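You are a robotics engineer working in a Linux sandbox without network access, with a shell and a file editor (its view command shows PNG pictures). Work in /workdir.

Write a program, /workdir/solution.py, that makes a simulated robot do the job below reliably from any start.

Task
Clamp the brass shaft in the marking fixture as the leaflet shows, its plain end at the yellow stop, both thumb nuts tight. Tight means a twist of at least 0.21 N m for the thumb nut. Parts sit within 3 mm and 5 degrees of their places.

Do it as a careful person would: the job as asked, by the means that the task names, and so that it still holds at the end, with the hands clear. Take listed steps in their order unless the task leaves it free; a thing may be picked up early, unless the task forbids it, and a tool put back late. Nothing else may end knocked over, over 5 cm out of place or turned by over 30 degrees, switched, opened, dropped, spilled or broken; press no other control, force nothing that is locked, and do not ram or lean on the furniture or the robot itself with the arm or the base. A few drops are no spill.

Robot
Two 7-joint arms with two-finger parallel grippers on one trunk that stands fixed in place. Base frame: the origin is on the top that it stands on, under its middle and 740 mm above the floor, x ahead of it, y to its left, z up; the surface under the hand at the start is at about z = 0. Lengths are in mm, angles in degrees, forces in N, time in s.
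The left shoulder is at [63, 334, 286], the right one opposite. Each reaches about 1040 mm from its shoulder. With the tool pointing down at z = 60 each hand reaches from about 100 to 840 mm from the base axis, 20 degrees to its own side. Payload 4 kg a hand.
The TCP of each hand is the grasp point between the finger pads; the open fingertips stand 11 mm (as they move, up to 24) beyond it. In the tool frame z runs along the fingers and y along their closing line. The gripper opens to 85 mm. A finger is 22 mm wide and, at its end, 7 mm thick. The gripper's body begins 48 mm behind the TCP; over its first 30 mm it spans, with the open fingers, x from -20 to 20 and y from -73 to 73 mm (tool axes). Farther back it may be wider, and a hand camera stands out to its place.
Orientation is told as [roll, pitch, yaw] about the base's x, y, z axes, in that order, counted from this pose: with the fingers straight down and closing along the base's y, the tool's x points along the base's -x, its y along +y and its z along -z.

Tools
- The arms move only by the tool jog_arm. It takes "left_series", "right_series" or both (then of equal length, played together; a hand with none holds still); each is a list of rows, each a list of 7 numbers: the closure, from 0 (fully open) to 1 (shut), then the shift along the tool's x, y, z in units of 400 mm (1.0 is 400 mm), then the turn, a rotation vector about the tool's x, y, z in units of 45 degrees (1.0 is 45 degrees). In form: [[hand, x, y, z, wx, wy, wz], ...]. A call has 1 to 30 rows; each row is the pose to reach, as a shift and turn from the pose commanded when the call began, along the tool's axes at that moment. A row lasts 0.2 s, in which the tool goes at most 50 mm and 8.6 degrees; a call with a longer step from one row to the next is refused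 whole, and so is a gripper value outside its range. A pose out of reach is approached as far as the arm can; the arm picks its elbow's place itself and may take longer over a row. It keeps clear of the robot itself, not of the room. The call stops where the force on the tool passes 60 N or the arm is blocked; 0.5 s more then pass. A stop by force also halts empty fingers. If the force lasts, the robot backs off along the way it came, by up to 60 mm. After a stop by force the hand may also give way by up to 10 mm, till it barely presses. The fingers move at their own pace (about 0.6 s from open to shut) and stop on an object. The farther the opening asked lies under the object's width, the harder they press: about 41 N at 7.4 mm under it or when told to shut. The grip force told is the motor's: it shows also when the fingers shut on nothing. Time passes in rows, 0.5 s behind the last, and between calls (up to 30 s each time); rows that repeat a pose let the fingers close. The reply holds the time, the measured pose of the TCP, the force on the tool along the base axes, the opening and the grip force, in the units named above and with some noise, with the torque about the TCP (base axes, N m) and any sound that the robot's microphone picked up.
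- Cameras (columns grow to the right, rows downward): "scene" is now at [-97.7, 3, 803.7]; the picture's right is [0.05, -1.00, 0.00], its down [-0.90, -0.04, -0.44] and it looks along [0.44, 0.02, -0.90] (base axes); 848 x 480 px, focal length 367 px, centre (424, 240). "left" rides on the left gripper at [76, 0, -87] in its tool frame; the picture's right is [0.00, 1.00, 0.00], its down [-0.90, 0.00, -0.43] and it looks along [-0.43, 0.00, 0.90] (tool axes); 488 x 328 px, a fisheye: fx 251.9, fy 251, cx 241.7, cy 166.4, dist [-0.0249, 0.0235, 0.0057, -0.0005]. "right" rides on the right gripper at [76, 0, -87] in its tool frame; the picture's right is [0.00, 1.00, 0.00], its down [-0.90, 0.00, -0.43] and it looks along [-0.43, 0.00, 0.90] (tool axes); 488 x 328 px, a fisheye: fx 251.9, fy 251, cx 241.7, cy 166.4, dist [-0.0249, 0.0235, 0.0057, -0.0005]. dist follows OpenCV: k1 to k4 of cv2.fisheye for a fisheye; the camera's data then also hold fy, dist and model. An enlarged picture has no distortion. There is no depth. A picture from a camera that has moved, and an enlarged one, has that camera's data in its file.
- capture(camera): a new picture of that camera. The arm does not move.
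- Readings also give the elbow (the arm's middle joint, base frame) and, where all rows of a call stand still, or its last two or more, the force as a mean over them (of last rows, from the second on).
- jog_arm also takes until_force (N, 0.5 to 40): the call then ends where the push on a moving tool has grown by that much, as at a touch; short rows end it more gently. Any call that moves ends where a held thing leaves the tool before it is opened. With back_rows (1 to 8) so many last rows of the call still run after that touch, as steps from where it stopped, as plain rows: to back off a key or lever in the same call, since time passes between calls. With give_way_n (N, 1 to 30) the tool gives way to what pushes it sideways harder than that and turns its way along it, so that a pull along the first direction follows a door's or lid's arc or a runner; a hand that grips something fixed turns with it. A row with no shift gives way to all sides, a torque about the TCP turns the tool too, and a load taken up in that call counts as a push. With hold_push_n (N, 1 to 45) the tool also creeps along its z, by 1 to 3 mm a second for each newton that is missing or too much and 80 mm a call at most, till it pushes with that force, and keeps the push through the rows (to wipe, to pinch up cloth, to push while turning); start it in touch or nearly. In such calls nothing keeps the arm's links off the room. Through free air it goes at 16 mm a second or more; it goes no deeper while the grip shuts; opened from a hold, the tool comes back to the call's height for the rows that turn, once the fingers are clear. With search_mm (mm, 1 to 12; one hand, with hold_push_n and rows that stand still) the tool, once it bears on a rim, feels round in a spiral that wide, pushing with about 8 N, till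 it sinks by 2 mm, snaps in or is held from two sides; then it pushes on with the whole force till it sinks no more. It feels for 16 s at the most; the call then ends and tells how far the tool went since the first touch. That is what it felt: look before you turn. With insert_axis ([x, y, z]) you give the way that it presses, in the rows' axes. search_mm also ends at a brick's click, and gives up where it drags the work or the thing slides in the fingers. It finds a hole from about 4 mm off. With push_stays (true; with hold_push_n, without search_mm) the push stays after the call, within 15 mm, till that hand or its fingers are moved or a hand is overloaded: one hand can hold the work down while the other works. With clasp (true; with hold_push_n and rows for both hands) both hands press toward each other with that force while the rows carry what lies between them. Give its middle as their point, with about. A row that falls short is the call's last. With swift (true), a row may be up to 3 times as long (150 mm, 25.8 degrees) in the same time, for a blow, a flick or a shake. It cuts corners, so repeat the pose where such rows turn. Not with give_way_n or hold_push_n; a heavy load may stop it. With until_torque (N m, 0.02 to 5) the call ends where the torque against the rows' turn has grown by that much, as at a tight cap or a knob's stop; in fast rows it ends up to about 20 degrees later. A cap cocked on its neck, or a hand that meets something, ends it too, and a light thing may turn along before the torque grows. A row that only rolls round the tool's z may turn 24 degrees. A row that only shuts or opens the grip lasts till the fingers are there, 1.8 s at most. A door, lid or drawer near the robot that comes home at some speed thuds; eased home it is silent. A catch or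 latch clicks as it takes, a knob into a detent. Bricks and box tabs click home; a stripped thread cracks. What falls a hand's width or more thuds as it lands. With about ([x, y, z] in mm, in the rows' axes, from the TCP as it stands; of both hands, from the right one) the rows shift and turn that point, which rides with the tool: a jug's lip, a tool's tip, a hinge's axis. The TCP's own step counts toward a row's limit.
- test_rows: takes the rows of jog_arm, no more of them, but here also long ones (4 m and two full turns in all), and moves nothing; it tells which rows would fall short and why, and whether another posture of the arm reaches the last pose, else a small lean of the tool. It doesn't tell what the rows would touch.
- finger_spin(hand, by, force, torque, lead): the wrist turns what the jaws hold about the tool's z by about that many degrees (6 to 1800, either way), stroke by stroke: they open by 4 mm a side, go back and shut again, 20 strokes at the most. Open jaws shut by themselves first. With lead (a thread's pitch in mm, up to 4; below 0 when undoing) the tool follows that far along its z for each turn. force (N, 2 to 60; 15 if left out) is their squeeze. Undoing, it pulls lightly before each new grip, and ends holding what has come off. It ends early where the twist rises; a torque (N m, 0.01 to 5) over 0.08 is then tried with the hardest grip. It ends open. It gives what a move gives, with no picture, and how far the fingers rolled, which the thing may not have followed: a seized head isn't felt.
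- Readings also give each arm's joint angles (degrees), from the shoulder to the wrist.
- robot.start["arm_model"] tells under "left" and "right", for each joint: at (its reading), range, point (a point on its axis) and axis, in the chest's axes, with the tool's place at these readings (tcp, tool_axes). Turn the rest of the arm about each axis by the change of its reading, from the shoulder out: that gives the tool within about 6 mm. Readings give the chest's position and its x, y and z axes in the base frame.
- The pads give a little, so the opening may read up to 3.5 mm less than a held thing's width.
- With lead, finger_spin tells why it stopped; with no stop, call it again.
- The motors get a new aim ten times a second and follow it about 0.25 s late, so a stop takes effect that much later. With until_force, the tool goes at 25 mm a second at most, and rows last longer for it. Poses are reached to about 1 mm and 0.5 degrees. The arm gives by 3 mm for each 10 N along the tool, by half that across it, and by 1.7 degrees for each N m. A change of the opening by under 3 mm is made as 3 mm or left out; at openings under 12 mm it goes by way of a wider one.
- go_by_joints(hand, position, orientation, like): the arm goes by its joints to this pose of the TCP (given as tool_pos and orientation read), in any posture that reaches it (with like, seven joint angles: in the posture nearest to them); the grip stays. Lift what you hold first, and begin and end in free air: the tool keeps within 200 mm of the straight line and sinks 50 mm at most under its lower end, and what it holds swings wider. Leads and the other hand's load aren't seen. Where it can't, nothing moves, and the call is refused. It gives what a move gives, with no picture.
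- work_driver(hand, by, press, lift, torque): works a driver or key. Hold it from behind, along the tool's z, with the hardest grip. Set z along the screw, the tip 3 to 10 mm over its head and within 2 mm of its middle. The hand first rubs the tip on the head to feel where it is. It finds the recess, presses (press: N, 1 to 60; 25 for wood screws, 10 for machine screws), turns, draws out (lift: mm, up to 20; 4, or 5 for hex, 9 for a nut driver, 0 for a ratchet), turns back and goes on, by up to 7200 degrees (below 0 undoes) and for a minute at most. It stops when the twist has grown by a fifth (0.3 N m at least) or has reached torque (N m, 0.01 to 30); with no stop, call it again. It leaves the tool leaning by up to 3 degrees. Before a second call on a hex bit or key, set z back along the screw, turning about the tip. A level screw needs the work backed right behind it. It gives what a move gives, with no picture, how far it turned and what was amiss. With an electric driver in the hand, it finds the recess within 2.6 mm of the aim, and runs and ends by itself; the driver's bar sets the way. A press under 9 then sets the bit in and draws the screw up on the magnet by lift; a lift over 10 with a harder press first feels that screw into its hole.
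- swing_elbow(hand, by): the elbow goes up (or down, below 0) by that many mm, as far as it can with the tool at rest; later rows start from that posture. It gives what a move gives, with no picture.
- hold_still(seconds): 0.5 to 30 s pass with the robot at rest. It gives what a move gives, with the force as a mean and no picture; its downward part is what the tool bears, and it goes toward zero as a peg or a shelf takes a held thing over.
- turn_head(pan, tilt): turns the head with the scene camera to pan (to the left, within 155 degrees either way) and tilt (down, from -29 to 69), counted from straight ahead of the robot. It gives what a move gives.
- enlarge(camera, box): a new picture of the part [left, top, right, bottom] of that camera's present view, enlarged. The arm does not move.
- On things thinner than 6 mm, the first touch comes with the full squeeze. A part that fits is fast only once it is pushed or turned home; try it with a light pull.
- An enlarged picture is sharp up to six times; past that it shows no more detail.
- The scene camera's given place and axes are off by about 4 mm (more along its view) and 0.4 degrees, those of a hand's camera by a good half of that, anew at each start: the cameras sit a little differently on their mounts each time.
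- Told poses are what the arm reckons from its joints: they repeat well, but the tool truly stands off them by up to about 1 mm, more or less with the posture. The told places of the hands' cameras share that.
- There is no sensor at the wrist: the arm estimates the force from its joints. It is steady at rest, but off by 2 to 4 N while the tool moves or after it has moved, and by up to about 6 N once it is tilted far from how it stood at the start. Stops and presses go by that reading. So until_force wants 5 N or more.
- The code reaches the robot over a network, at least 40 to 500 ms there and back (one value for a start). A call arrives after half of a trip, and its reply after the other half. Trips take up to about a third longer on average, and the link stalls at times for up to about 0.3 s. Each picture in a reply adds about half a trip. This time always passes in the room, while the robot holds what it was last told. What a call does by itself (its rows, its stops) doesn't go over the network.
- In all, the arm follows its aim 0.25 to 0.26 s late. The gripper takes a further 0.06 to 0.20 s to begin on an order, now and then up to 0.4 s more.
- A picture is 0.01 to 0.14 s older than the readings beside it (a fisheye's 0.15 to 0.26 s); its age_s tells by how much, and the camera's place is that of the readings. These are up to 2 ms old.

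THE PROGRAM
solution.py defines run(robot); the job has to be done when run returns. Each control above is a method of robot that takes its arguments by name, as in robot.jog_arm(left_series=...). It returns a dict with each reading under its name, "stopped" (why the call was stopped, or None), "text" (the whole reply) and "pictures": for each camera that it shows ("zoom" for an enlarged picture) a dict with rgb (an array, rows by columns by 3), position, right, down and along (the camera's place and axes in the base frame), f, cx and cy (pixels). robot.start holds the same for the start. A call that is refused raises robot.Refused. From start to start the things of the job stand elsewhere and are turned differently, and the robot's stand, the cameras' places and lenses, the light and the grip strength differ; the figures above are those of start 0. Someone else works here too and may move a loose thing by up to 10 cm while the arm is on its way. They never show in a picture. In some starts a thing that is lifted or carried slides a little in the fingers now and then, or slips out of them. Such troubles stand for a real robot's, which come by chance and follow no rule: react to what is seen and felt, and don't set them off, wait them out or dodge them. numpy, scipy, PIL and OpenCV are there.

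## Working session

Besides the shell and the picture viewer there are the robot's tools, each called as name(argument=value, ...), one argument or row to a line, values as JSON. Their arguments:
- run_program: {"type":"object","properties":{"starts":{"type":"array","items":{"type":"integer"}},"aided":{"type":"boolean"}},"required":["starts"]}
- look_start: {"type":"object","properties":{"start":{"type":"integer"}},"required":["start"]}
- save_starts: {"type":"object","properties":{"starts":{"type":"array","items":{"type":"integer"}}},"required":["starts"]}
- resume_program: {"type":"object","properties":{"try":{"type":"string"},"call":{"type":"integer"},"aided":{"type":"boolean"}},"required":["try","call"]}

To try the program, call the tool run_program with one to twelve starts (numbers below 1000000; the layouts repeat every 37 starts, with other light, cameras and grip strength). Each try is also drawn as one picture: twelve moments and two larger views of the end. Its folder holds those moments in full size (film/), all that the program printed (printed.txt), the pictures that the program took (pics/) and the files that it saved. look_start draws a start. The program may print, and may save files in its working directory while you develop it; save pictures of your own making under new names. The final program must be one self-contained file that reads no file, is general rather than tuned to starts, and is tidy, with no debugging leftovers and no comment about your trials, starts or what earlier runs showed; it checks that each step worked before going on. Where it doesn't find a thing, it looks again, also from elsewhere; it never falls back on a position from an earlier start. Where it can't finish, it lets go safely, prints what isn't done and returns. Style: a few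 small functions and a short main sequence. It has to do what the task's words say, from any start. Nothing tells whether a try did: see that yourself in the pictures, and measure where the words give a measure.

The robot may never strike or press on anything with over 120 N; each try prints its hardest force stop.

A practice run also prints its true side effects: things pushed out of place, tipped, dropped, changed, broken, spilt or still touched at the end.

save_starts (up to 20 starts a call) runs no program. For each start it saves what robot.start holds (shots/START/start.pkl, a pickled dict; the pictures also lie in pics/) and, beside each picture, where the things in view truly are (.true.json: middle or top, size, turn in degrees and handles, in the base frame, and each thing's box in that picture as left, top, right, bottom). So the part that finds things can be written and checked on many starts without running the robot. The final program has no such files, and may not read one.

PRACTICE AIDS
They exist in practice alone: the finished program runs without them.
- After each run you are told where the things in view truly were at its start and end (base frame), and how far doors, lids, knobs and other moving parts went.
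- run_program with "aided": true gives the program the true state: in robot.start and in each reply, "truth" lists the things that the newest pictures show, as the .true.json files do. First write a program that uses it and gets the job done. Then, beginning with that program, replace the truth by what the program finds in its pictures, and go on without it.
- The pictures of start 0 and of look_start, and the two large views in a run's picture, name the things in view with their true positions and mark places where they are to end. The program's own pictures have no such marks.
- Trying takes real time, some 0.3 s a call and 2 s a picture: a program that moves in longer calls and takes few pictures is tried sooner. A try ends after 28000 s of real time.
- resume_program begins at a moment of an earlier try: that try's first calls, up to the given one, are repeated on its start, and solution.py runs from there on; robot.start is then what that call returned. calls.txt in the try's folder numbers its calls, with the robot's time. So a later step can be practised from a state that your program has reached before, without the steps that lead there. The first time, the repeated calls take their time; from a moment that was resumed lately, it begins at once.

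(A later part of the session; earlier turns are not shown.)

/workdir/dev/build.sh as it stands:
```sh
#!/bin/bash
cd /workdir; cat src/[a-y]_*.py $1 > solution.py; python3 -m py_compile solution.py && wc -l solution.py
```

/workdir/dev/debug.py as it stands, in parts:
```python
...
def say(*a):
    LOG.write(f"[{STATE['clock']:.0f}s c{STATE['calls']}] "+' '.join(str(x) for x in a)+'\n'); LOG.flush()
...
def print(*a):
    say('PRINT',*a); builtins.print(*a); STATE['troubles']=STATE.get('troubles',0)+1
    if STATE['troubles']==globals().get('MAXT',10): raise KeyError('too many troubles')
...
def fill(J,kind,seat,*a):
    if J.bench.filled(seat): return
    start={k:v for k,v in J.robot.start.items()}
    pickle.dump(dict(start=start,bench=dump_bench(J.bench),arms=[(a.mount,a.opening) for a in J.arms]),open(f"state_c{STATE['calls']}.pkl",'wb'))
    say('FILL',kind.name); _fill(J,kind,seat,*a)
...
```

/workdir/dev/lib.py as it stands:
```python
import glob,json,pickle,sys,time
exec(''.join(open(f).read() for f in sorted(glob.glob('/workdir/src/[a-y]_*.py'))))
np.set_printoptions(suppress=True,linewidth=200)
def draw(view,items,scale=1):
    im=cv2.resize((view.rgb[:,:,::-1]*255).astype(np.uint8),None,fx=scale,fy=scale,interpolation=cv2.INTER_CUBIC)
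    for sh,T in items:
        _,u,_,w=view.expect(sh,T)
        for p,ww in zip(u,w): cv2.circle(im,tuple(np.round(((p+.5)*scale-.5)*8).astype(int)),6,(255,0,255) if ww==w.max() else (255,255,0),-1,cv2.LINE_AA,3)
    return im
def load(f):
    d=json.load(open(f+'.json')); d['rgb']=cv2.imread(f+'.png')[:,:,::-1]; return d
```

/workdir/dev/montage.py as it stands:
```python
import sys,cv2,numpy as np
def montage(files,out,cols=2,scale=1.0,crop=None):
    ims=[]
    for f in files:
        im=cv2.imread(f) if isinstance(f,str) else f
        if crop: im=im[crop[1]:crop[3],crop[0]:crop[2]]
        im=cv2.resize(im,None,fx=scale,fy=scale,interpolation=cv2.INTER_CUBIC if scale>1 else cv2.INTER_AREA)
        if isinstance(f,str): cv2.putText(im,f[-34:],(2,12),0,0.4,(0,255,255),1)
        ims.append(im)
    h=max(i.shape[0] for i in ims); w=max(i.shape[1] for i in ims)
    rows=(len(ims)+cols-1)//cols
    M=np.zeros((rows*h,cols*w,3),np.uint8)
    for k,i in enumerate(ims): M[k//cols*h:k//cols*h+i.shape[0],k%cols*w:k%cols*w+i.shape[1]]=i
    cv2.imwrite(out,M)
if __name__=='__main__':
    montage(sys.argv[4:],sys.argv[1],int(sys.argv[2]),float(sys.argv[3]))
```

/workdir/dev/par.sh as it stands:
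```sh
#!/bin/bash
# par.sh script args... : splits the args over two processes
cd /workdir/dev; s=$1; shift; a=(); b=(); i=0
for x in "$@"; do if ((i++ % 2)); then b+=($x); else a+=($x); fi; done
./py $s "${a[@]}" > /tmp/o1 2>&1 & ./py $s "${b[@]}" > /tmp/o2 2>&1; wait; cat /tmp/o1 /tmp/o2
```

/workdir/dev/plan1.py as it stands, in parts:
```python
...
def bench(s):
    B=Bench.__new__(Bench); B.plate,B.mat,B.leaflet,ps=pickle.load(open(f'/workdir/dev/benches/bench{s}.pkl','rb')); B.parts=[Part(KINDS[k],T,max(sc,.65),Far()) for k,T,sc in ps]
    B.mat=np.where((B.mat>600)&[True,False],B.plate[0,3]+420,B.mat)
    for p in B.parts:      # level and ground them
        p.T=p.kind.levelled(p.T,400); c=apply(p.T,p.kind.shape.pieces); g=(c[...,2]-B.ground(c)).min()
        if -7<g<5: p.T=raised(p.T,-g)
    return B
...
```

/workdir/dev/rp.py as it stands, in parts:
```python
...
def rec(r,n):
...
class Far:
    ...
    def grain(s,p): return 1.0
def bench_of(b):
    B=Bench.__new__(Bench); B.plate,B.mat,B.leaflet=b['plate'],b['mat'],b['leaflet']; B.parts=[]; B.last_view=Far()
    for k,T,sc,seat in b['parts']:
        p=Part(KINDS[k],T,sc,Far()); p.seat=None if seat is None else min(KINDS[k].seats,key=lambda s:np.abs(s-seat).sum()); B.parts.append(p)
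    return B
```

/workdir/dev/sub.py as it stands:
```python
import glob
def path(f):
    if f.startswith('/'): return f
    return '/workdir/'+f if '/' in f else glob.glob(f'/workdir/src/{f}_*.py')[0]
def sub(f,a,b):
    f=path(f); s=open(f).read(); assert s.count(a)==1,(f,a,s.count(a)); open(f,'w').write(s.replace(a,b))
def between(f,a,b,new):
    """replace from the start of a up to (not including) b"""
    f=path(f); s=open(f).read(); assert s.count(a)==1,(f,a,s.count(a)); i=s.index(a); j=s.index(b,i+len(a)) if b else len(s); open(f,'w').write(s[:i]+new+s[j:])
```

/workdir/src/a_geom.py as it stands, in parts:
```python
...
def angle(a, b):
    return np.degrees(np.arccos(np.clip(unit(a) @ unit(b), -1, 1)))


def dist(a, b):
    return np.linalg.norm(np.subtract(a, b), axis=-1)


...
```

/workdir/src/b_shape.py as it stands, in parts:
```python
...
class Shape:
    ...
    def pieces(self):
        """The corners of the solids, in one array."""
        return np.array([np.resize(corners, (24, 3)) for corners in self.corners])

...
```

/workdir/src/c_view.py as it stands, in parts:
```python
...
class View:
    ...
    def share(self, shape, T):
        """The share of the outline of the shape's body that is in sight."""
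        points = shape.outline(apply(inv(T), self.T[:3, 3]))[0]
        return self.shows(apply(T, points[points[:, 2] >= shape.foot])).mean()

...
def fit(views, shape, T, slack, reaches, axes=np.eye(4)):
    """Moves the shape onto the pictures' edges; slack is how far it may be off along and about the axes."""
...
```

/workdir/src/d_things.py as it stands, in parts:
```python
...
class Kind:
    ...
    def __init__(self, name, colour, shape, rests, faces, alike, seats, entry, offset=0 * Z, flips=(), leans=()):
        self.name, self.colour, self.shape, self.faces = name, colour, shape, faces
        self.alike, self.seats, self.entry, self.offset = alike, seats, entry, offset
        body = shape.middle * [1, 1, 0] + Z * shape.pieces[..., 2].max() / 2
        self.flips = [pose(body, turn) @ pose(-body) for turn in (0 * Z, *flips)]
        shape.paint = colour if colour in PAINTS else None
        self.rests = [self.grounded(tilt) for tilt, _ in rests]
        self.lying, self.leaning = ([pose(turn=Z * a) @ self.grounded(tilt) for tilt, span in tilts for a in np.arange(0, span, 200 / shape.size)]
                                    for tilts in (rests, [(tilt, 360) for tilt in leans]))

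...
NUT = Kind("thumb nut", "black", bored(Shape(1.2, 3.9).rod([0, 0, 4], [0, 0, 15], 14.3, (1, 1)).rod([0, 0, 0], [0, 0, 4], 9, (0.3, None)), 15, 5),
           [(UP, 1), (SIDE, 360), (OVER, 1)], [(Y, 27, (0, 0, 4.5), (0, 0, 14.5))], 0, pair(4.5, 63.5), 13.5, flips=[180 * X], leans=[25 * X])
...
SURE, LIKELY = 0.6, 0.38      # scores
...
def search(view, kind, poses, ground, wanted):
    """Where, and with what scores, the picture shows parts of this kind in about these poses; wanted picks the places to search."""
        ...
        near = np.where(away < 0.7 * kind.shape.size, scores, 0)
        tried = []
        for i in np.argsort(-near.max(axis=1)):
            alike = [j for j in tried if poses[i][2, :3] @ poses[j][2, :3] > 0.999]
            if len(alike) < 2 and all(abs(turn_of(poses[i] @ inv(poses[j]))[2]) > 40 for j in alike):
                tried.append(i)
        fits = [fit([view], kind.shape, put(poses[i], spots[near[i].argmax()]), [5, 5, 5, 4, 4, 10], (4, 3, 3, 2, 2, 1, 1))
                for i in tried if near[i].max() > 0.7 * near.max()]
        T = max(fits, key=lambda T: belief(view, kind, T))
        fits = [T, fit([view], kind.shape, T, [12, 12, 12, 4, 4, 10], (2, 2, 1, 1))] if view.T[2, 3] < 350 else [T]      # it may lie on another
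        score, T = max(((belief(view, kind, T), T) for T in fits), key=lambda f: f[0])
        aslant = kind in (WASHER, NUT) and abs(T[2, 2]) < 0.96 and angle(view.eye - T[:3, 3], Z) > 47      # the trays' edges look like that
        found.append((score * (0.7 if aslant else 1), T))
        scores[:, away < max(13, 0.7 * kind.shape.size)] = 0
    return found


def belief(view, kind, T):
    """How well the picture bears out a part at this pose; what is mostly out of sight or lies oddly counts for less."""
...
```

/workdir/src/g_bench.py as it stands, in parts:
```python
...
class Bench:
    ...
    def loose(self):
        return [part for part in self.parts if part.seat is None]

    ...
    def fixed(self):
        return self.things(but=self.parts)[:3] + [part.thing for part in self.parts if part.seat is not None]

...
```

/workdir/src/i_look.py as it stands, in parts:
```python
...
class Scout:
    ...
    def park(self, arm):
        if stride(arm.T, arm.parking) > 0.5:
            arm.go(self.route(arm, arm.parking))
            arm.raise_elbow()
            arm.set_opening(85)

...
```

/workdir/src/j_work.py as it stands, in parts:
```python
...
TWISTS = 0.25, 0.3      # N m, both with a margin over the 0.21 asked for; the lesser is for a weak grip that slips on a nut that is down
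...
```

```bash
cd /workdir; dev/py - <<'E'
from sub import *
sub('d','''body = shape.middle * [1, 1, 0] + Z * shape.pieces[..., 2].max() / 2''','''body = shape.middle * [1, 1, 0] + Z * (max(shape.foot, 0) + shape.pieces[..., 2].max()) / 2''')
E
cat > dev/flips3.py <<'E'
from rp import *
import re,os
np.set_printoptions(precision=2)
for r in sys.argv[1:]:
    d='/workdir/runs/'+r
    for l in open(d+'/log.txt'):
        m=re.search(r'v(\d+)_spot.*nut\(',l)
        if not m: continue
        n=int(m.group(1)); D,arms,v=rec(r,n); B=bench_of(D['after']); v.things=v.robot+B.fixed()
        for p in B.loose():
            T=[t for t in D['truth'] or [] if 'nut' in t['name'] and dist(t['centre'],p.middle)<9]
            if p.kind is not NUT or not T or dist(v.eye,p.middle)>280 or v.share(NUT.shape,p.T)<.85 or v.grain(p.middle)>.7: continue
            t=T[0]['tilt']; F=[fit([v],NUT.shape,p.T@f,[5,5,5,4,4,10],(5,4,3,2,1,1,.5)) for f in NUT.flips]; b=[belief(v,NUT,f) for f in F]
            right=np.argmin([abs(angle(f[:3,2],Z)-t) for f in F])
            print(r,n,'tilt',t,'d',round(dist(v.eye,p.middle)),'ang',round(angle(v.eye-p.middle,Z)),'margin %.2f'%(b[right]-b[1-right]),'best %.2f'%max(b),flush=True)
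E
dev/par.sh flips3.py $(cd runs; ls -d 034_* 036_* 037_* 038_*) > /tmp/fl.txt; awk '$4<20 || $4>160' /tmp/fl.txt | sort -k10,10n | head -25; echo; awk '$4>160' /tmp/fl.txt| head -30; echo; awk '$4<20' /tmp/fl.txt | wc -l; grep "038_start27 \(9\|10\|11\)" /tmp/fl.txt | head -8
```

```text
037_start12 129 tilt 180 d 243 ang 5 margin 0.00 best 0.74
038_start26 115 tilt 180 d 225 ang 54 margin -0.00 best 0.90
038_start26 116 tilt 180 d 205 ang 35 margin 0.00 best 0.89
034_start8 101 tilt 0 d 168 ang 27 margin 0.01 best 0.77
037_start11 75 tilt 0 d 222 ang 13 margin 0.02 best 0.70
038_start19 88 tilt 180 d 186 ang 43 margin 0.02 best 0.84
038_start26 110 tilt 180 d 210 ang 36 margin 0.02 best 0.85
038_start26 5 tilt 14 d 228 ang 29 margin 0.02 best 0.67
038_start26 93 tilt 14 d 164 ang 35 margin 0.02 best 0.60
034_start16 123 tilt 0 d 153 ang 47 margin 0.03 best 0.83
034_start8 98 tilt 0 d 169 ang 26 margin 0.03 best 0.77
038_start19 58 tilt 0 d 207 ang 8 margin 0.03 best 0.55
034_start16 120 tilt 0 d 166 ang 27 margin 0.04 best 0.85
034_start6 77 tilt 0 d 172 ang 27 margin 0.04 best 0.87
034_start8 102 tilt 0 d 193 ang 23 margin 0.04 best 0.88
034_start8 104 tilt 0 d 168 ang 26 margin 0.04 best 0.91
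034_start8 92 tilt 0 d 168 ang 27 margin 0.04 best 0.86
034_start8 95 tilt 0 d 168 ang 26 margin 0.04 best 0.75
034_start8 96 tilt 0 d 194 ang 23 margin 0.04 best 0.66
034_start8 99 tilt 0 d 192 ang 24 margin 0.04 best 0.68
036_start20 73 tilt 0 d 217 ang 8 margin 0.04 best 0.67
037_start11 82 tilt 0 d 172 ang 27 margin 0.04 best 0.81
037_start15 73 tilt 0 d 218 ang 8 margin 0.04 best 0.63
037_start15 85 tilt 180 d 230 ang 40 margin 0.04 best 0.91
037_start15 98 tilt 0 d 202 ang 6 margin 0.04 best 0.78

037_start12 94 tilt 180 d 223 ang 40 margin 0.08 best 0.91
037_start12 108 tilt 180 d 171 ang 46 margin 0.06 best 0.90
037_start12 109 tilt 180 d 137 ang 67 margin 0.20 best 1.03
037_start12 114 tilt 180 d 225 ang 25 margin 0.10 best 0.94
037_start12 123 tilt 180 d 230 ang 25 margin 0.10 best 0.94
037_start12 129 tilt 180 d 243 ang 5 margin 0.00 best 0.74
037_start12 130 tilt 180 d 179 ang 7 margin 0.05 best 0.80
037_start15 85 tilt 180 d 230 ang 40 margin 0.04 best 0.91
037_start15 87 tilt 180 d 176 ang 46 margin 0.05 best 0.91
037_start15 88 tilt 180 d 139 ang 66 margin 0.15 best 0.97
038_start19 87 tilt 180 d 226 ang 25 margin 0.10 best 0.91
038_start19 88 tilt 180 d 186 ang 43 margin 0.02 best 0.84
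038_start19 89 tilt 180 d 143 ang 61 margin 0.08 best 0.99
038_start26 109 tilt 180 d 224 ang 39 margin 0.04 best 0.94
038_start26 110 tilt 180 d 210 ang 36 margin 0.02 best 0.85
038_start26 111 tilt 180 d 156 ang 49 margin 0.09 best 1.00
038_start26 115 tilt 180 d 225 ang 54 margin -0.00 best 0.90
038_start26 116 tilt 180 d 205 ang 35 margin 0.00 best 0.89
038_start26 117 tilt 180 d 164 ang 43 margin 0.07 best 1.01

315
038_start27 93 tilt 90 d 171 ang 47 margin -0.03 best 0.73
038_start27 94 tilt 90 d 134 ang 69 margin -0.02 best 0.76
038_start27 95 tilt 90 d 196 ang 35 margin 0.02 best 0.86
038_start27 96 tilt 90 d 172 ang 49 margin -0.03 best 0.72
038_start27 97 tilt 90 d 134 ang 69 margin -0.02 best 0.78
038_start27 98 tilt 90 d 196 ang 36 margin -0.03 best 0.86
038_start27 99 tilt 90 d 172 ang 49 margin -0.03 best 0.74
038_start27 100 tilt 90 d 134 ang 69 margin -0.00 best 0.77
```

```bash
cd /workdir; dev/py - <<'E'
from sub import *
sub('g','''            T = max(fits, key=lambda T: belief(view, kind, T))
            nearer''','''            settled = fits[0] if part.seen_closely and part.score > SURE else None      # it takes a clear sign to turn it round
            T = max(fits, key=lambda T: belief(view, kind, T) + 0.025 * (T is settled))
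            nearer''')
E
cat > dev/recheck.py <<'E'
_run0=_run
def _run(robot):
    global TWISTS
    _run0(robot); J=STATE['job']; TWISTS=(0.215,0.215); say('RECHECK')
    for seat in NUT.seats:
        for p in J.bench.parts:
            if p.seat is seat: p.seat=None; p.score=.7; p.eye=(0,0,2000)
        fill(J,NUT,seat)
    for a in J.arms: J.park(a)
E
dev/build.sh "src/z_main.py dev/debug.py dev/recheck.py"
```

```text
1797 solution.py
```

run_program(
  starts=[31,32,33,34,35,36],
  aided=true,
)

```text
start 31: the program ran to its end; ended at 1886 s after 898 calls; force stops 0; side effects: none; picture: runs/039_start31/film.png
truly, at the start (base frame, mm): end stop middle [199.0, -203.0, 26.0], turned 82.0 degrees; turned brass shaft middle [303.0, -372.0, 22.0], turned -101.0 degrees; vee block middle [426.0, -45.0, 21.0], turned 24.0 degrees; heel post middle [114.0, -80.0, 27.0], turned 101.0 degrees; clamp strap middle [554.0, -440.0, 8.0], turned 55.0 degrees; thick washer middle [243.0, -397.0, 9.0], turned -89.0 degrees; vee block middle [450.0, -158.0, 21.0], turned 153.0 degrees; heel post middle [165.0, 158.0, 27.0], turned 122.0 degrees; clamp strap middle [372.0, -620.0, 8.0], turned 117.0 degrees; thick washer middle [278.0, -482.0, 9.0], turned -107.0 degrees; thumb nut middle [192.0, -474.0, 8.0], turned -126.0 degrees; thumb nut middle [169.0, -557.0, 8.0], turned 10.0 degrees; leaflet middle [606.0, -173.0, 133.0], turned -90.0 degrees
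truly, at the end (base frame, mm): end stop middle [280.0, -281.0, 33.0], turned 90.0 degrees; turned brass shaft middle [280.0, -197.0, 49.0], turned -90.0 degrees; vee block middle [280.0, -255.0, 28.0], turned -90.0 degrees; heel post middle [342.0, -155.0, 34.0], turned 26.0 degrees; clamp strap middle [311.0, -155.0, 68.0], turned -90.0 degrees; thick washer middle [308.0, -156.0, 78.0], turned -89.0 degrees; vee block middle [280.0, -155.0, 28.0], turned 90.0 degrees; heel post middle [343.0, -255.0, 34.0], turned -145.0 degrees; clamp strap middle [311.0, -255.0, 68.0], turned -90.0 degrees; thick washer middle [309.0, -255.0, 78.0], turned -109.0 degrees; thumb nut middle [309.0, -155.0, 88.0], turned -60.0 degrees; thumb nut middle [309.0, -255.0, 88.0], turned -35.0 degrees
Trying again: the left arm did not arrive (stopped in row 4 (left hand): the held thing left the tool; the commanded pose is now the measured one).
Trying again: the left arm did not arrive (stopped in row 12 (left hand): the held thing left the tool; the commanded pose is now the measured one).
Trying again: the right arm did not arrive (stopped in row 4 (right hand): the held thing left the tool; the commanded pose is now the measured one).
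The shaft is clamped and both thumb nuts are tight.

start 32: the program ran to its end; ended at 1287 s after 618 calls; force stops 1, the hardest at 60 N; side effects: none; picture: runs/039_start32/film.png
truly, at the start (base frame, mm): end stop middle [211.0, 59.0, 10.0], turned 154.0 degrees; turned brass shaft middle [325.0, -463.0, 23.0], turned -90.0 degrees; vee block middle [442.0, -3.0, 21.0], turned -160.0 degrees; heel post middle [448.0, -81.0, 27.0], turned -102.0 degrees; clamp strap middle [155.0, -416.0, 8.0], turned -22.0 degrees; thick washer middle [275.0, -376.0, 9.0], turned -86.0 degrees; vee block middle [310.0, 178.0, 21.0], turned -112.0 degrees; heel post middle [147.0, -173.0, 27.0], turned 62.0 degrees; clamp strap middle [68.0, -564.0, 8.0], turned -146.0 degrees; thick washer middle [282.0, -435.0, 9.0], turned -93.0 degrees; thumb nut middle [275.0, -518.0, 14.0], turned -123.0 degrees; thumb nut middle [239.0, -645.0, 8.0], turned 171.0 degrees; leaflet middle [547.0, -334.0, 133.0], turned -93.0 degrees
truly, at the end (base frame, mm): end stop middle [280.0, -281.0, 33.0], turned 90.0 degrees; turned brass shaft middle [280.0, -197.0, 49.0], turned -90.0 degrees; vee block middle [280.0, -255.0, 28.0], turned -90.0 degrees; heel post middle [342.0, -155.0, 34.0], turned -132.0 degrees; clamp strap middle [311.0, -155.0, 68.0], turned -89.0 degrees; thick washer middle [309.0, -155.0, 78.0], turned -90.0 degrees; vee block middle [280.0, -155.0, 28.0], turned -90.0 degrees; heel post middle [343.0, -255.0, 34.0], turned 62.0 degrees; clamp strap middle [312.0, -255.0, 68.0], turned -90.0 degrees; thick washer middle [308.0, -255.0, 78.0], turned -91.0 degrees; thumb nut middle [309.0, -155.0, 88.0], turned -178.0 degrees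; thumb nut middle [309.0, -255.0, 88.0], turned 131.0 degrees
The shaft is clamped and both thumb nuts are tight.

start 33: the program ran to its end; ended at 1712 s after 709 calls; force stops 0; side effects: none; picture: runs/039_start33/film.png
truly, at the start (base frame, mm): end stop middle [208.0, 244.0, 10.0], turned -144.0 degrees; turned brass shaft middle [316.0, -280.0, 12.0], turned 149.0 degrees; vee block middle [405.0, 325.0, 21.0], turned -75.0 degrees; heel post middle [162.0, 363.0, 27.0], turned -143.0 degrees; clamp strap middle [425.0, 196.0, 8.0], turned 101.0 degrees; thick washer middle [307.0, 23.0, 9.0], turned -96.0 degrees; vee block middle [159.0, 580.0, 21.0], turned 2.0 degrees; heel post middle [208.0, 325.0, 27.0], turned 57.0 degrees; clamp strap middle [422.0, 116.0, 8.0], turned 42.0 degrees; thick washer middle [291.0, -53.0, 9.0], turned -115.0 degrees; thumb nut middle [192.0, -125.0, 8.0], turned -144.0 degrees; thumb nut middle [209.0, -231.0, 8.0], turned 14.0 degrees; leaflet middle [599.0, 199.0, 133.0], turned -85.0 degrees
truly, at the end (base frame, mm): end stop middle [280.0, 119.0, 33.0], turned -90.0 degrees; turned brass shaft middle [280.0, 202.0, 49.0], turned -90.0 degrees; vee block middle [280.0, 145.0, 28.0], turned 90.0 degrees; heel post middle [342.0, 245.0, 34.0], turned -143.0 degrees; clamp strap middle [312.0, 245.0, 68.0], turned -89.0 degrees; thick washer middle [309.0, 244.0, 78.0], turned -90.0 degrees; vee block middle [280.0, 245.0, 28.0], turned -90.0 degrees; heel post middle [342.0, 145.0, 34.0], turned 73.0 degrees; clamp strap middle [311.0, 144.0, 68.0], turned -90.0 degrees; thick washer middle [310.0, 144.0, 78.0], turned -120.0 degrees; thumb nut middle [309.0, 145.0, 88.0],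 turned 161.0 degrees; thumb nut middle [309.0, 245.0, 88.0], turned -38.0 degrees
Trying again: the end stop did not go down to its place.
The shaft is clamped and both thumb nuts are tight.

start 34: the program ran to its end; ended at 1909 s after 868 calls; force stops 0; side effects: none; picture: runs/039_start34/film.png
truly, at the start (base frame, mm): end stop middle [134.0, 118.0, 26.0], turned -68.0 degrees; turned brass shaft middle [275.0, -313.0, 23.0], turned -90.0 degrees; vee block middle [216.0, 337.0, 21.0], turned 124.0 degrees; heel post middle [104.0, 261.0, 27.0], turned -138.0 degrees; clamp strap middle [439.0, -382.0, 8.0], turned -103.0 degrees; thick washer middle [224.0, -235.0, 9.0], turned -107.0 degrees; vee block middle [350.0, -182.0, 21.0], turned -29.0 degrees; heel post middle [301.0, -172.0, 31.0], turned 139.0 degrees; clamp strap middle [-23.0, -222.0, 8.0], turned -29.0 degrees; thick washer middle [210.0, -301.0, 13.0], turned -85.0 degrees; thumb nut middle [134.0, -271.0, 8.0], turned -95.0 degrees; thumb nut middle [162.0, -394.0, 8.0], turned 160.0 degrees; leaflet middle [507.0, 5.0, 133.0], turned -88.0 degrees
truly, at the end (base frame, mm): end stop middle [230.0, -131.0, 33.0], turned -90.0 degrees; turned brass shaft middle [230.0, -47.0, 49.0], turned -90.0 degrees; vee block middle [230.0, -105.0, 28.0], turned -90.0 degrees; heel post middle [292.0, -105.0, 34.0], turned -138.0 degrees; clamp strap middle [261.0, -105.0, 68.0], turned -89.0 degrees; thick washer middle [259.0, -106.0, 78.0], turned -104.0 degrees; vee block middle [230.0, -5.0, 28.0], turned 90.0 degrees; heel post middle [292.0, -5.0, 34.0], turned 79.0 degrees; clamp strap middle [261.0, -6.0, 68.0], turned -91.0 degrees; thick washer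 middle [259.0, -5.0, 78.0], turned -106.0 degrees; thumb nut middle [259.0, -105.0, 88.0], turned 146.0 degrees; thumb nut middle [259.0, -5.0, 88.0], turned 178.0 degrees
Trying again: the right arm did not arrive (stopped in row 3 (right hand): the held thing left the tool; the commanded pose is now the measured one).
The shaft is clamped and both thumb nuts are tight.

start 35: the program ran to its end; ended at 1395 s after 645 calls; force stops 0; side effects: none; picture: runs/039_start35/film.png
truly, at the start (base frame, mm): end stop middle [160.0, 232.0, 26.0], turned -118.0 degrees; turned brass shaft middle [225.0, -163.0, 23.0], turned -90.0 degrees; vee block middle [161.0, 473.0, 21.0], turned 110.0 degrees; heel post middle [88.0, 225.0, 27.0], turned 100.0 degrees; clamp strap middle [302.0, -230.0, 8.0], turned 102.0 degrees; thick washer middle [150.0, -101.0, 9.0], turned -104.0 degrees; vee block middle [331.0, 149.0, 21.0], turned 151.0 degrees; heel post middle [19.0, 262.0, 27.0], turned -113.0 degrees; clamp strap middle [323.0, -89.0, 8.0], turned -66.0 degrees; thick washer middle [177.0, -190.0, 9.0], turned -111.0 degrees; thumb nut middle [66.0, -192.0, 8.0], turned -128.0 degrees; thumb nut middle [89.0, -265.0, 8.0], turned 43.0 degrees; leaflet middle [502.0, 81.0, 133.0], turned -90.0 degrees
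truly, at the end (base frame, mm): end stop middle [180.0, 19.0, 33.0], turned -90.0 degrees; turned brass shaft middle [180.0, 102.0, 49.0], turned -90.0 degrees; vee block middle [180.0, 145.0, 28.0], turned 90.0 degrees; heel post middle [243.0, 45.0, 34.0], turned 100.0 degrees; clamp strap middle [211.0, 145.0, 68.0], turned -88.0 degrees; thick washer middle [209.0, 44.0, 78.0], turned -104.0 degrees; vee block middle [180.0, 45.0, 28.0], turned 90.0 degrees; heel post middle [243.0, 145.0, 34.0], turned -98.0 degrees; clamp strap middle [211.0, 45.0, 68.0], turned -90.0 degrees; thick washer middle [209.0, 144.0, 78.0], turned -108.0 degrees; thumb nut middle [209.0, 45.0, 88.0], turned -168.0 degrees; thumb nut middle [209.0, 145.0, 88.0], turned -169.0 degrees
The shaft is clamped and both thumb nuts are tight.

start 36: the program ran to its end; ended at 1330 s after 628 calls; force stops 0; side effects: none; picture: runs/039_start36/film.png
truly, at the start (base frame, mm): end stop middle [196.0, -270.0, 26.0], turned 132.0 degrees; turned brass shaft middle [325.0, -463.0, 23.0], turned -90.0 degrees; vee block middle [428.0, -110.0, 21.0], turned 67.0 degrees; heel post middle [441.0, 12.0, 27.0], turned -36.0 degrees; clamp strap middle [514.0, -547.0, 8.0], turned -1.0 degrees; thick washer middle [276.0, -397.0, 9.0], turned -90.0 degrees; vee block middle [187.0, 209.0, 21.0], turned 4.0 degrees; heel post middle [159.0, -181.0, 27.0], turned -3.0 degrees; clamp strap middle [429.0, -599.0, 8.0], turned -94.0 degrees; thick washer middle [262.0, -458.0, 9.0], turned -68.0 degrees; thumb nut middle [164.0, -488.0, 8.0], turned 7.0 degrees; thumb nut middle [258.0, -583.0, 8.0], turned 112.0 degrees; leaflet middle [584.0, -263.0, 133.0], turned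 -85.0 degrees
truly, at the end (base frame, mm): end stop middle [280.0, -281.0, 33.0], turned 90.0 degrees; turned brass shaft middle [280.0, -197.0, 49.0], turned -90.0 degrees; vee block middle [280.0, -155.0, 28.0], turned 90.0 degrees; heel post middle [343.0, -255.0, 34.0], turned 24.0 degrees; clamp strap middle [312.0, -154.0, 68.0], turned -90.0 degrees; thick washer middle [308.0, -155.0, 78.0], turned -102.0 degrees; vee block middle [280.0, -255.0, 28.0], turned 90.0 degrees; heel post middle [343.0, -155.0, 34.0], turned 73.0 degrees; clamp strap middle [311.0, -255.0, 68.0], turned -90.0 degrees; thick washer middle [309.0, -255.0, 78.0], turned -64.0 degrees; thumb nut middle [309.0, -155.0, 88.0], turned 94.0 degrees; thumb nut middle [309.0, -255.0, 88.0], turned 72.0 degrees
Trying again: the fingers did not close squarely on the washer.
The shaft is clamped and both thumb nuts are tight.
```

```bash
cd /workdir; for s in 31 32 33 34 35 36; do echo == $s; grep -E "finger_spin|  spin|RECHECK|BLOCKED|force|end real" runs/039_start$s/log.txt | grep -v "stopped: None" | sed -E 's/\[[0-9., -]+\] \[[0-9., -]+\]$//; s/finger_spin stopped: the twist at the wrist rose to the torque asked for/TORQUE/' | grep -v "spin 900" | cut -c1-170; done
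```

```text
== 31
[1446s c766]   spin 408 0.3 left 1.5
[1474s c768] TORQUE | fingers rolled: 166.0 strokes: 4 
[1474s c768]   spin 300 0.3 left -0.3
[1747s c840]   spin 342 0.3 left -0.3
[1785s c841] TORQUE | fingers rolled: 212.0 strokes: 4 
[1785s c841]   spin 300 0.3 left 0.1
[1801s c850] RECHECK
[1836s c868] TORQUE | fingers rolled: 2.0 strokes: 2 
[1836s c868]   spin 300 0.215 left -0.3
[1873s c889] TORQUE | fingers rolled: 2.0 strokes: 2 
[1873s c889]   spin 300 0.215 left -0.2
[1886s c898] end real 3302 cpu 380 ['558960', '289520']
== 32
[498s c321] BLOCKED the left arm found no clear path (162.0 558.8 330.4 | -151.0 -97.7 0.2) (151.6 -426.9 137.7 | 141.3 95.7 -18.6)
[498s c325] BLOCKED the left arm found no clear path (162.0 558.8 330.4 | -151.0 -97.7 0.2) (151.6 -426.9 137.7 | 93.7 -138.4 12.3)
[498s c327] BLOCKED the left arm found no clear path (162.0 558.8 330.4 | -151.0 -97.7 0.2) (151.6 -426.9 137.7 | 141.3 95.7 -18.6)
[498s c331] BLOCKED the left arm found no clear path (162.0 558.8 330.4 | -151.0 -97.7 0.2) (151.6 -426.9 137.7 | 93.7 -138.4 12.3)
[498s c333] BLOCKED the left arm found no clear path (162.0 558.8 330.4 | -151.0 -97.7 0.2) (151.6 -426.9 137.7 | 141.3 95.7 -18.6)
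[498s c337] BLOCKED the left arm found no clear path (162.0 558.8 330.4 | -151.0 -97.7 0.2) (151.6 -426.9 137.7 | 93.7 -138.4 12.3)
[700s c466] jog_arm stopped: stopped in row 1 (right hand): the force on the tool passed its limit at 60 N (the readings are from after the stop); the commanded pose is n
[929s c521]   spin 412 0.3 left 0.1
[944s c522] TORQUE | fingers rolled: 71.0 strokes: 3 
[944s c522]   spin 300 0.3 left -0.1
[1164s c561]   spin 393 0.3 left 0.7
[1193s c562] TORQUE | fingers rolled: 162.0 strokes: 4 
[1193s c562]   spin 300 0.3 left 1.4
[1207s c571] RECHECK
[1240s c589] TORQUE | fingers rolled: 2.0 strokes: 2 
[1240s c589]   spin 300 0.215 left 0.2
[1274s c610] TORQUE | fingers rolled: 2.0 strokes: 2 
[1274s c610]   spin 300 0.215 left 1.0
[1287s c618] end real 2313 cpu 222 ['556324', '355196']
== 33
[1266s c616]   spin 419 0.3 left 0.0
[1291s c617]   spin 300 0.3 left 0.5
[1324s c618]   spin 300 0.2989265416394801 left 2.5
[1336s c620] TORQUE | fingers rolled: 2.0 strokes: 2 
[1336s c620]   spin 300 0.27288487497281344 left 0.2
[1553s c659]   spin 398 0.3 left 0.2
[1589s c660]   spin 300 0.3 left 1.2
[1612s c662] TORQUE | fingers rolled: 11.0 strokes: 2 
[1612s c662]   spin 300 0.29893301452664045 left -0.1
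[1632s c671] RECHECK
[1665s c685] TORQUE | fingers rolled: 2.0 strokes: 2 
[1665s c685]   spin 300 0.215 left 0.1
[1699s c701] TORQUE | fingers rolled: 22.0 strokes: 2 
[1699s c701]   spin 300 0.215 left 0.0
[1711s c709] end real 3049 cpu 269 ['550508', '342948']
== 34
[894s c536] BLOCKED the left arm found no clear path (160.1 557.7 328.1 | -150.9 -97.8 0.2) (-21.0 -219.0 137.8 | -91.9 154.8 -0.0)
[1312s c724]   spin 345 0.3 left 0.4
[1368s c725]   spin 300 0.3 left 0.4
[1391s c726]   spin 300 0.2989958326523555 left 1.3
[1405s c728] TORQUE | fingers rolled: 17.0 strokes: 2 
[1405s c728]   spin 300 0.27295416598568883 left -0.2
[1685s c805]   spin 359 0.3 left 0.5
[1741s c806]   spin 300 0.3 left 1.0
[1783s c807]   spin 300 0.2989532106202538 left 2.3
[1799s c809] TORQUE | fingers rolled: 52.0 strokes: 2 
[1799s c809]   spin 300 0.2729115439535872 left -0.1
[1813s c817] RECHECK
[1850s c835] TORQUE | fingers rolled: 17.0 strokes: 2 
[1850s c835]   spin 300 0.215 left 0.1
[1898s c861] TORQUE | fingers rolled: 17.0 strokes: 2 
[1898s c861]   spin 300 0.215 left 0.1
[1909s c868] end real 3421 cpu 329 ['565876', '410200']
== 35
[967s c493] TORQUE | fingers rolled: 440.0 strokes: 5 
[967s c493]   spin 560 0.3 left 1.0
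[1276s c593]   spin 342 0.3 left 0.5
[1301s c594] TORQUE | fingers rolled: 94.0 strokes: 3 
[1301s c594]   spin 300 0.3 left -0.3
[1316s c602] RECHECK
[1348s c616] TORQUE | fingers rolled: 2.0 strokes: 2 
[1348s c616]   spin 300 0.215 left -0.1
[1380s c636] TORQUE | fingers rolled: 2.0 strokes: 2 
[1380s c636]   spin 300 0.215 left -0.2
[1394s c645] end real 2387 cpu 242 ['548976', '355292']
== 36
[783s c478] finger_spin stopped: the grip shut on nothing | fingers rolled: 414.0 strokes: 4 
[954s c500] TORQUE | fingers rolled: 862.0 strokes: 7 
[1216s c575]   spin 300 0.3 left -0.2
[1239s c576] TORQUE | fingers rolled: 73.0 strokes: 3 
[1239s c576]   spin 300 0.3 left -0.7
[1254s c585] RECHECK
[1285s c600] TORQUE | fingers rolled: 1.0 strokes: 2 
[1285s c600]   spin 300 0.215 left 0.6
[1318s c620] TORQUE | fingers rolled: 2.0 strokes: 2 
[1318s c620]   spin 300 0.215 left -0.3
[1330s c628] end real 2331 cpu 221 ['548836', '410864']
```

```bash
cd /workdir; dev/py - <<'E'
from rp import *
import re
for s in (33,34,31):
    r=f'039_start{s}'; L=open(f'/workdir/runs/{r}/log.txt').read().splitlines(); first=next(i for i,l in enumerate(L) if 'finger_spin' in l)
    print('==',s)
    for l in L[first:]:
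        m=re.search(r'v(\d+)_spot',l)
        if 'RECHECK' in l or 'torque asked' in l: print('   ',l[:20],l[70:110])
        if m:
            D=pickle.load(open(glob.glob(f'/workdir/runs/{r}/v{int(m.group(1)):03d}_*.pkl')[0],'rb'))
            x=[(t['centre'][1],t.get('turn',t.get('yaw'))) for t in D['truth'] if 'nut' in t['name'] and t['centre'][2]>80]
            if x: print(l[:14],x)
print(D['truth'][0])
E
dev/lf 039_start32 445 480 220; echo; dev/lf 039_start36 462 502 220
```

```text
== 33
    [1336s c620] finger_ orque asked for | fingers rolled: 2.0 st
[1340s c624] v [(145.0, 160.0)]
[1350s c630] v [(145.0, 160.0)]
[1354s c634] v [(145.0, 160.0)]
    [1612s c662] finger_ orque asked for | fingers rolled: 11.0 s
[1616s c666] v [(145.0, 161.0), (245.0, -37.0)]
    [1632s c671] RECHECK 
[1642s c678] v [(145.0, 161.0), (245.0, -37.0)]
[1648s c682] v [(145.0, 161.0), (245.0, -37.0)]
    [1665s c685] finger_ orque asked for | fingers rolled: 2.0 st
[1669s c689] v [(145.0, 161.0), (245.0, -37.0)]
[1673s c694] v [(145.0, 161.0), (245.0, -37.0)]
[1680s c698] v [(145.0, 161.0), (245.0, -37.0)]
    [1699s c701] finger_ orque asked for | fingers rolled: 22.0 s
[1703s c705] v [(145.0, 161.0), (245.0, -38.0)]
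== 34
    [1405s c728] finger_ orque asked for | fingers rolled: 17.0 s
[1408s c731] v [(-105.0, 147.0)]
[1427s c741] v [(-105.0, 147.0)]
[1432s c745] v [(-105.0, 147.0)]
[1462s c766] v [(-105.0, 147.0)]
[1486s c778] v [(-105.0, 147.0)]
[1491s c782] v [(-105.0, 147.0)]
    [1799s c809] finger_ orque asked for | fingers rolled: 52.0 s
[1803s c813] v [(-105.0, 148.0), (-5.0, 179.0)]
    [1813s c817] RECHECK 
[1823s c824] v [(-105.0, 148.0), (-5.0, 179.0)]
[1829s c828] v [(-105.0, 148.0), (-5.0, 179.0)]
    [1850s c835] finger_ orque asked for | fingers rolled: 17.0 s
[1854s c839] v [(-105.0, 146.0), (-5.0, 179.0)]
[1872s c850] v [(-105.0, 146.0), (-5.0, 179.0)]
[1876s c854] v [(-105.0, 146.0), (-5.0, 179.0)]
    [1898s c861] finger_ orque asked for | fingers rolled: 17.0 s
[1902s c865] v [(-105.0, 146.0), (-5.0, 178.0)]
== 31
    [1474s c768] finger_ orque asked for | fingers rolled: 166.0 
[1477s c772] v [(-255.0, -37.0)]
[1490s c779] v [(-255.0, -37.0)]
[1495s c783] v [(-255.0, -37.0)]
[1524s c801] v [(-255.0, -37.0)]
[1549s c813] v [(-255.0, -37.0)]
[1554s c817] v [(-255.0, -37.0)]
    [1785s c841] finger_ orque asked for | fingers rolled: 212.0 
[1789s c845] v [(-155.0, -60.0), (-255.0, -36.0)]
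    [1801s c850] RECHECK 
[1810s c857] v [(-155.0, -60.0), (-255.0, -36.0)]
[1815s c861] v [(-155.0, -60.0), (-255.0, -36.0)]
    [1836s c868] finger_ orque asked for | fingers rolled: 2.0 st
[1840s c872] v [(-155.0, -60.0), (-255.0, -35.0)]
[1846s c878] v [(-155.0, -60.0), (-255.0, -35.0)]
[1851s c882] v [(-155.0, -60.0), (-255.0, -35.0)]
    [1873s c889] finger_ orque asked for | fingers rolled: 2.0 st
[1876s c893] v [(-155.0, -60.0), (-255.0, -35.0)]
{'name': 'end stop', 'centre': [280.0, -281.0, 33.0], 'size': [20.0, 40.0, 51.0], 'yaw': 90.0, 'tilt': 1, 'foot_top_z': [7.0, 58.0]}
c448 v065_spot washer(310.2 -256.3 79.3 T0 s1.00)
c448 confirm washer(310.2 -256.3 79.3 T0 s1.00) SEATED TRUE[-1.2 1.3 -1.3]T0
c448 FILL washer
c448 plan washer(274.9 -376.9 8.5 T0 s0.84) seat right w22 c4.6 L7/8 TRUE[0.1 0.9 0.5]T0
c454 v066_spot washer(275.4 -377.6 8.8 T0 s0.87) nut(275.3 -519.5 13.8 T0 s0.71)
c454 plan washer(275.4 -377.6 8.8 T0 s0.87) seat right w22 c3.2 L7/8 TRUE[-0.4 1.6 0.2]T0
c459 v067_spot washer(275.3 -377.5 8.7 T0 s1.06)
c459 plan washer(275.3 -377.5 8.7 T0 s1.06) seat right w22 c3.2 L7/8 TRUE[-0.3 1.5 0.3]T0
c465 touch left 1.7 moved [ 1. -0.3 -9.7] dF [-0.3 -0.3 5.5]
c466 jog_arm stopped: stopped in row 1 (right hand): the force on the tool passed its limit at 60 N (the readings are from after the stop) | [161.4, 557.9, 330.1] [271.2, -374.1, 31.1]
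c469 v068_hold slip (-1.1 1.4 -0.1 | 0 0.1 -0.1) a1.06 w21.2 washer(274.4 -374.8 54.3 T1 s1.06) seat right w22 c0.6 L8/8 TRUE[-0.4 1.8 -0.3]T0
c473 v069_hold slip (0.3 0.1 0.2 | 0 -0.1 0) a1.05 w21.2 plate (0.2 -0.1 0 | 0 0 0) washer(310.7 -156.7 131.9 T0 s1.06) seat right w22 c0.6 L7/7 TRUE[-0.7 1.7 0.1]T1
c476 v070_hold slip (-0.2 0.3 -0.1 | 0 0 0) a1.06 w21.2 plate (-0.2 -0.1 0.1 | 0 0 0) washer(310.8 -156.9 101.8 T0 s1.06) seat right w22 c0.6 L7/7 TRUE[-0.8 1.9 0.2]T1

c465 v070_hold slip (1.0 0.3 -1.7 | 0.1 -6.2 0) a0.78 w27.5 nut(257.3 -584.0 55.1 T6 s0.78) seat right w27 c0.8 L6/6 TRUE[-0.3 1. -2.1]T6
c469 v071_hold slip (-0.4 -0.5 0.4 | 0.1 0 0) a0.85 w27.5 plate (0.1 -0.1 0 | 0 0 0) nut(309.4 -254.3 136.8 T0 s0.78) seat right w27 c0.6 L6/6 TRUE[-0.4 0.3 -1.8]T2
c472 v072_hold slip (0.1 0.1 0 | 0.1 0 0) a0.81 w27.5 plate (0.0 -0.1 -0.1 | 0 0 0) nut(308.9 -255.9 108.2 T0 s0.78) seat right w27 c0.6 L6/6 TRUE[ 0.1 0.9 -1.2]T2
c477 touch left 2.5 moved [ -0.8 0.2 -10.8] dF [ 0.8 -1. 1.4]
c478 spin 900 0.3 left 13.7
c482 v073_spot nut(309.2 -255.5 96.3 T0 s0.82)
c482 confirm nut(309.2 -255.5 96.3 T0 s0.82) loose (-0.3 0.5 6.1 | 0 0 -121.8) TRUE[-0.2 0.5 -2.3]T0
c482 plan nut(309.2 -255.5 96.3 T0 s0.82) seat right w27 c1.4 L0/0 TRUE[-0.2 0.5 -2.3]T0
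c488 v074_spot nut(309.3 -255.3 96.5 T0 s0.73)
c488 plan nut(309.3 -255.3 96.5 T0 s0.73) seat right w27 c1.2 L0/0 TRUE[-0.3 0.3 -2.5]T0
c492 v075_spot nut(309.8 -256.0 97.1 T0 s0.90)
c492 plan nut(309.8 -256.0 97.1 T0 s0.90) seat right w27 c1.2 L0/0 TRUE[-0.8 1. -3.1]T0
c498 touch left -0.2 moved [ 0.2 0.3 -6.8] dF [ 0. 0.4 -0.2]
c499 finger_spin stopped: None | fingers rolled: 900.0 strokes: 6 [162.9, 558.9, 330.6] [308.9, -254.8, 112.1]
c499 spin 900 0.3 left 3.3
c500 finger_spin stopped: the twist at the wrist rose to the torque asked for | fingers rolled: 862.0 strokes: 7 [162.8, 558.9, 330.6] [309.8, -254.7, 109.0]
c500 spin 900 0.3 left 0.2
```

```bash
cd /workdir; dev/lf 039_start33 29 135 220 | head -60
```

```text
c29 plate (303.6 195.9 18.3 | 0 0 0)
c29 FILL end stop
c39 v001_spot stop(206.4 244.1 10.3 T90 s1.05) washer(305.3 24.0 8.8 T0 s0.98) nut(207.8 -229.9 7.8 T0 s0.97) nut(190.8 -124.1 7.8 T0 s0.97) strap(420.6 116.9 7.8 T0 s0.97) washer(289.2 -52.3 8.8 T0 s0.95) post(206.5 325
c41 v002_spot block(157.1 577.9 16.8 T5 s0.81)
c48 v004_spot stop(206.8 244.8 10.3 T90 s0.96) post(207.1 326.9 27.1 T0 s0.79)
c48 surveyed; leaflet (504.9 191.6 0 | 0 0 5.1) [[599.0, 199.0, 133.0]]
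c48 plan stop(206.8 244.8 10.3 T90 s0.96) ASIDE right w40 c3.8 L0/0 TRUE[ 1.2 -0.8 -0.3]T90
c58 v005_spot stop(206.4 242.5 10.3 T90 s0.94) post(206.6 324.1 27.1 T0 s0.86) post(284.8 149.9 27.2 T90 s0.71)
c58 plan stop(206.4 242.5 10.3 T90 s0.94) ASIDE right w40 c2.6 L0/0 TRUE[ 1.6 1.5 -0.3]T90
c62 v006_spot stop(206.3 242.7 10.3 T90 s0.97)
c62 plan stop(206.3 242.7 10.3 T90 s0.97) ASIDE right w40 c2.7 L0/0 TRUE[ 1.7 1.3 -0.3]T90
c68 touch left 0.5 moved [ 0.1 0.5 -4.5] dF [ 0.5 -0.2 -0.1]
c72 v007_hold slip (0 -0.5 -0.5 | 0 0 0.1) a0.88 w40.0 stop(206.1 242.6 55.3 T90 s0.97) ASIDE right w40 c2.7 L0/0 TRUE[ 1.9 0.4 -0.3]T90
c76 v008_hold slip (0.7 0.9 0.3 | 0 0.1 -0.3) a0.86 w40.0 stop(479.5 -121.3 40.9 T90 s0.97) ASIDE right w40 c2.7 L0/0 TRUE[ 1.5 -0.7 0.1]T90
c78 touch left 3.1 moved [ 0.5 0.1 -14.5] dF [-1.7 -1. 4.4]
c82 v009_spot stop(479.8 -119.5 10.2 T90 s1.08)
c82 confirm stop(479.8 -119.5 10.2 T90 s1.08) loose (-0.3 -0.2 0.4 | 0 -0.3 0) TRUE[ 1.2 -0.5 -0.2]T90
c82 plan stop(479.8 -119.5 10.2 T90 s1.08) seat right w40 c5.2 L45/45 TRUE[ 1.2 -0.5 -0.2]T90
c87 v010_spot stop(480.6 -121.1 10.3 T90 s0.87)
c87 plan stop(480.6 -121.1 10.3 T90 s0.87) seat right w40 c4.9 L45/45 TRUE[ 0.4 1.1 -0.3]T90
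c91 v011_spot stop(480.5 -121.0 10.6 T90 s0.89)
c91 plan stop(480.5 -121.0 10.6 T90 s0.89) seat right w40 c4.9 L45/45 TRUE[ 0.5 1. -0.6]T90
c93 touch left 0.3 moved [ 0.1 0. -5.1] dF [-0.9 -0.3 1.2]
c97 v012_hold slip (-1.9 -0.9 2.3 | 0 0 0.1) a0.71 w40.0 stop(482.1 -123.3 54.7 T90 s0.89) seat right w40 c3.1 L45/45 TRUE[-2.1 2.3 -0.7]T90
c101 v013_hold slip (1.1 0.3 2.9 | 0.1 8.2 0.1) a0.85 w40.0 plate (0.7 -2.8 0.3 | 0 0 0) stop(279.7 123.4 76.5 T8 s0.89) seat right w40 c1.5 L37/37 TRUE[ 0.3 -2.4 3.5]T0
c104 v014_hold slip (0.1 0.1 -0.6 | -0.1 0 0) a0.85 w40.0 plate (-0.3 0.2 0.1 | 0 0 0) stop(279.6 118.7 48.1 T0 s0.89) seat right w40 c1.2 L37/37 TRUE[ 0.4 -1.7 3.9]T8
c106 touch left 8.2 moved [ 0.3 -0.8 -8.5] dF [ 0.1 -0.2 1. ]
c107 jog_arm stopped: None | the right tool went since the first touch: [-1.5, 0.5, -0.1] [162.4, 558.3, 330.0] [278.0, 101.3, 64.2]
c107 FEEL moved [-1.4 0.8 -0.1]
c110 v015_hold slip (0 0 0.6 | 0 -0.1 0) a0.84 w40.0 plate (0 0.2 -0.3 | 0 0 0) stop(279.3 117.5 43.8 T0 s0.89) seat right w40 c1.2 L37/37 TRUE[ 0.7 -2.5 4.2]T9
c113 v016_hold slip (-0.2 0.3 0.5 | 0 0.1 -0.1) a0.82 w40.0 plate (0.2 -0.2 0.2 | 0 0 0) stop(279.2 118.3 47.2 T0 s0.89) seat right w40 c1.2 L37/37 TRUE[-0.2 -2.3 4.8]T8
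c114 touch left 7.3 moved [ 0.1 0.4 -8. ] dF [1. 0.2 2.8]
c115 jog_arm stopped: None | the right tool went since the first touch: [0.8, -1.6, -0.1] [162.4, 558.3, 330.0] [280.0, 100.5, 64.2]
c115 FEEL moved [ 0.7 -0.7 -0.1]
c118 v017_hold slip (-0.2 -0.2 0.3 | 0 0 0) a0.81 w40.0 plate (-0.2 -0.1 -0.1 | 0 0 0) stop(275.5 116.8 42.3 T0 s0.89) seat right w40 c1.2 L37/37 TRUE[ 0.5 -2.8 4.7]T9
c121 v018_hold slip (0.1 0.3 0.2 | 0 0 -0.1) a0.80 w40.0 plate (0.1 0.2 0.2 | 0 0 -0.1) stop(279.4 119.4 48.2 T0 s0.89) seat right w40 c1.2 L37/37 TRUE[-0.4 -2.4 4.8]T9
c124 touch left 6.6 moved [ -0.6 0.4 -10. ] dF [-0.2 0.4 2.1]
c125 jog_arm stopped: None | the right tool went since the first touch: [-1.4, 0.2, -0.2] [162.3, 558.3, 330.0] [277.2, 101.1, 63.9]
c125 FEEL moved [-1. 0.2 -0.2]
c128 v019_hold slip (0.0 -0.2 -0.3 | 0.1 0 -0.1) a0.85 w40.0 plate (-0.1 -0.1 -0.2 | 0 0 0) stop(277.6 117.4 44.6 T1 s0.89) seat right w40 c1.2 L37/37 TRUE[ 0.4 -2.4 5.4]T10
c128 PRINT Trying again: the end stop did not go down to its place.
c135 touch left 35.9 moved [ -0.8 0.9 -49. ] dF [-1.8 -0.1 0.9]
```

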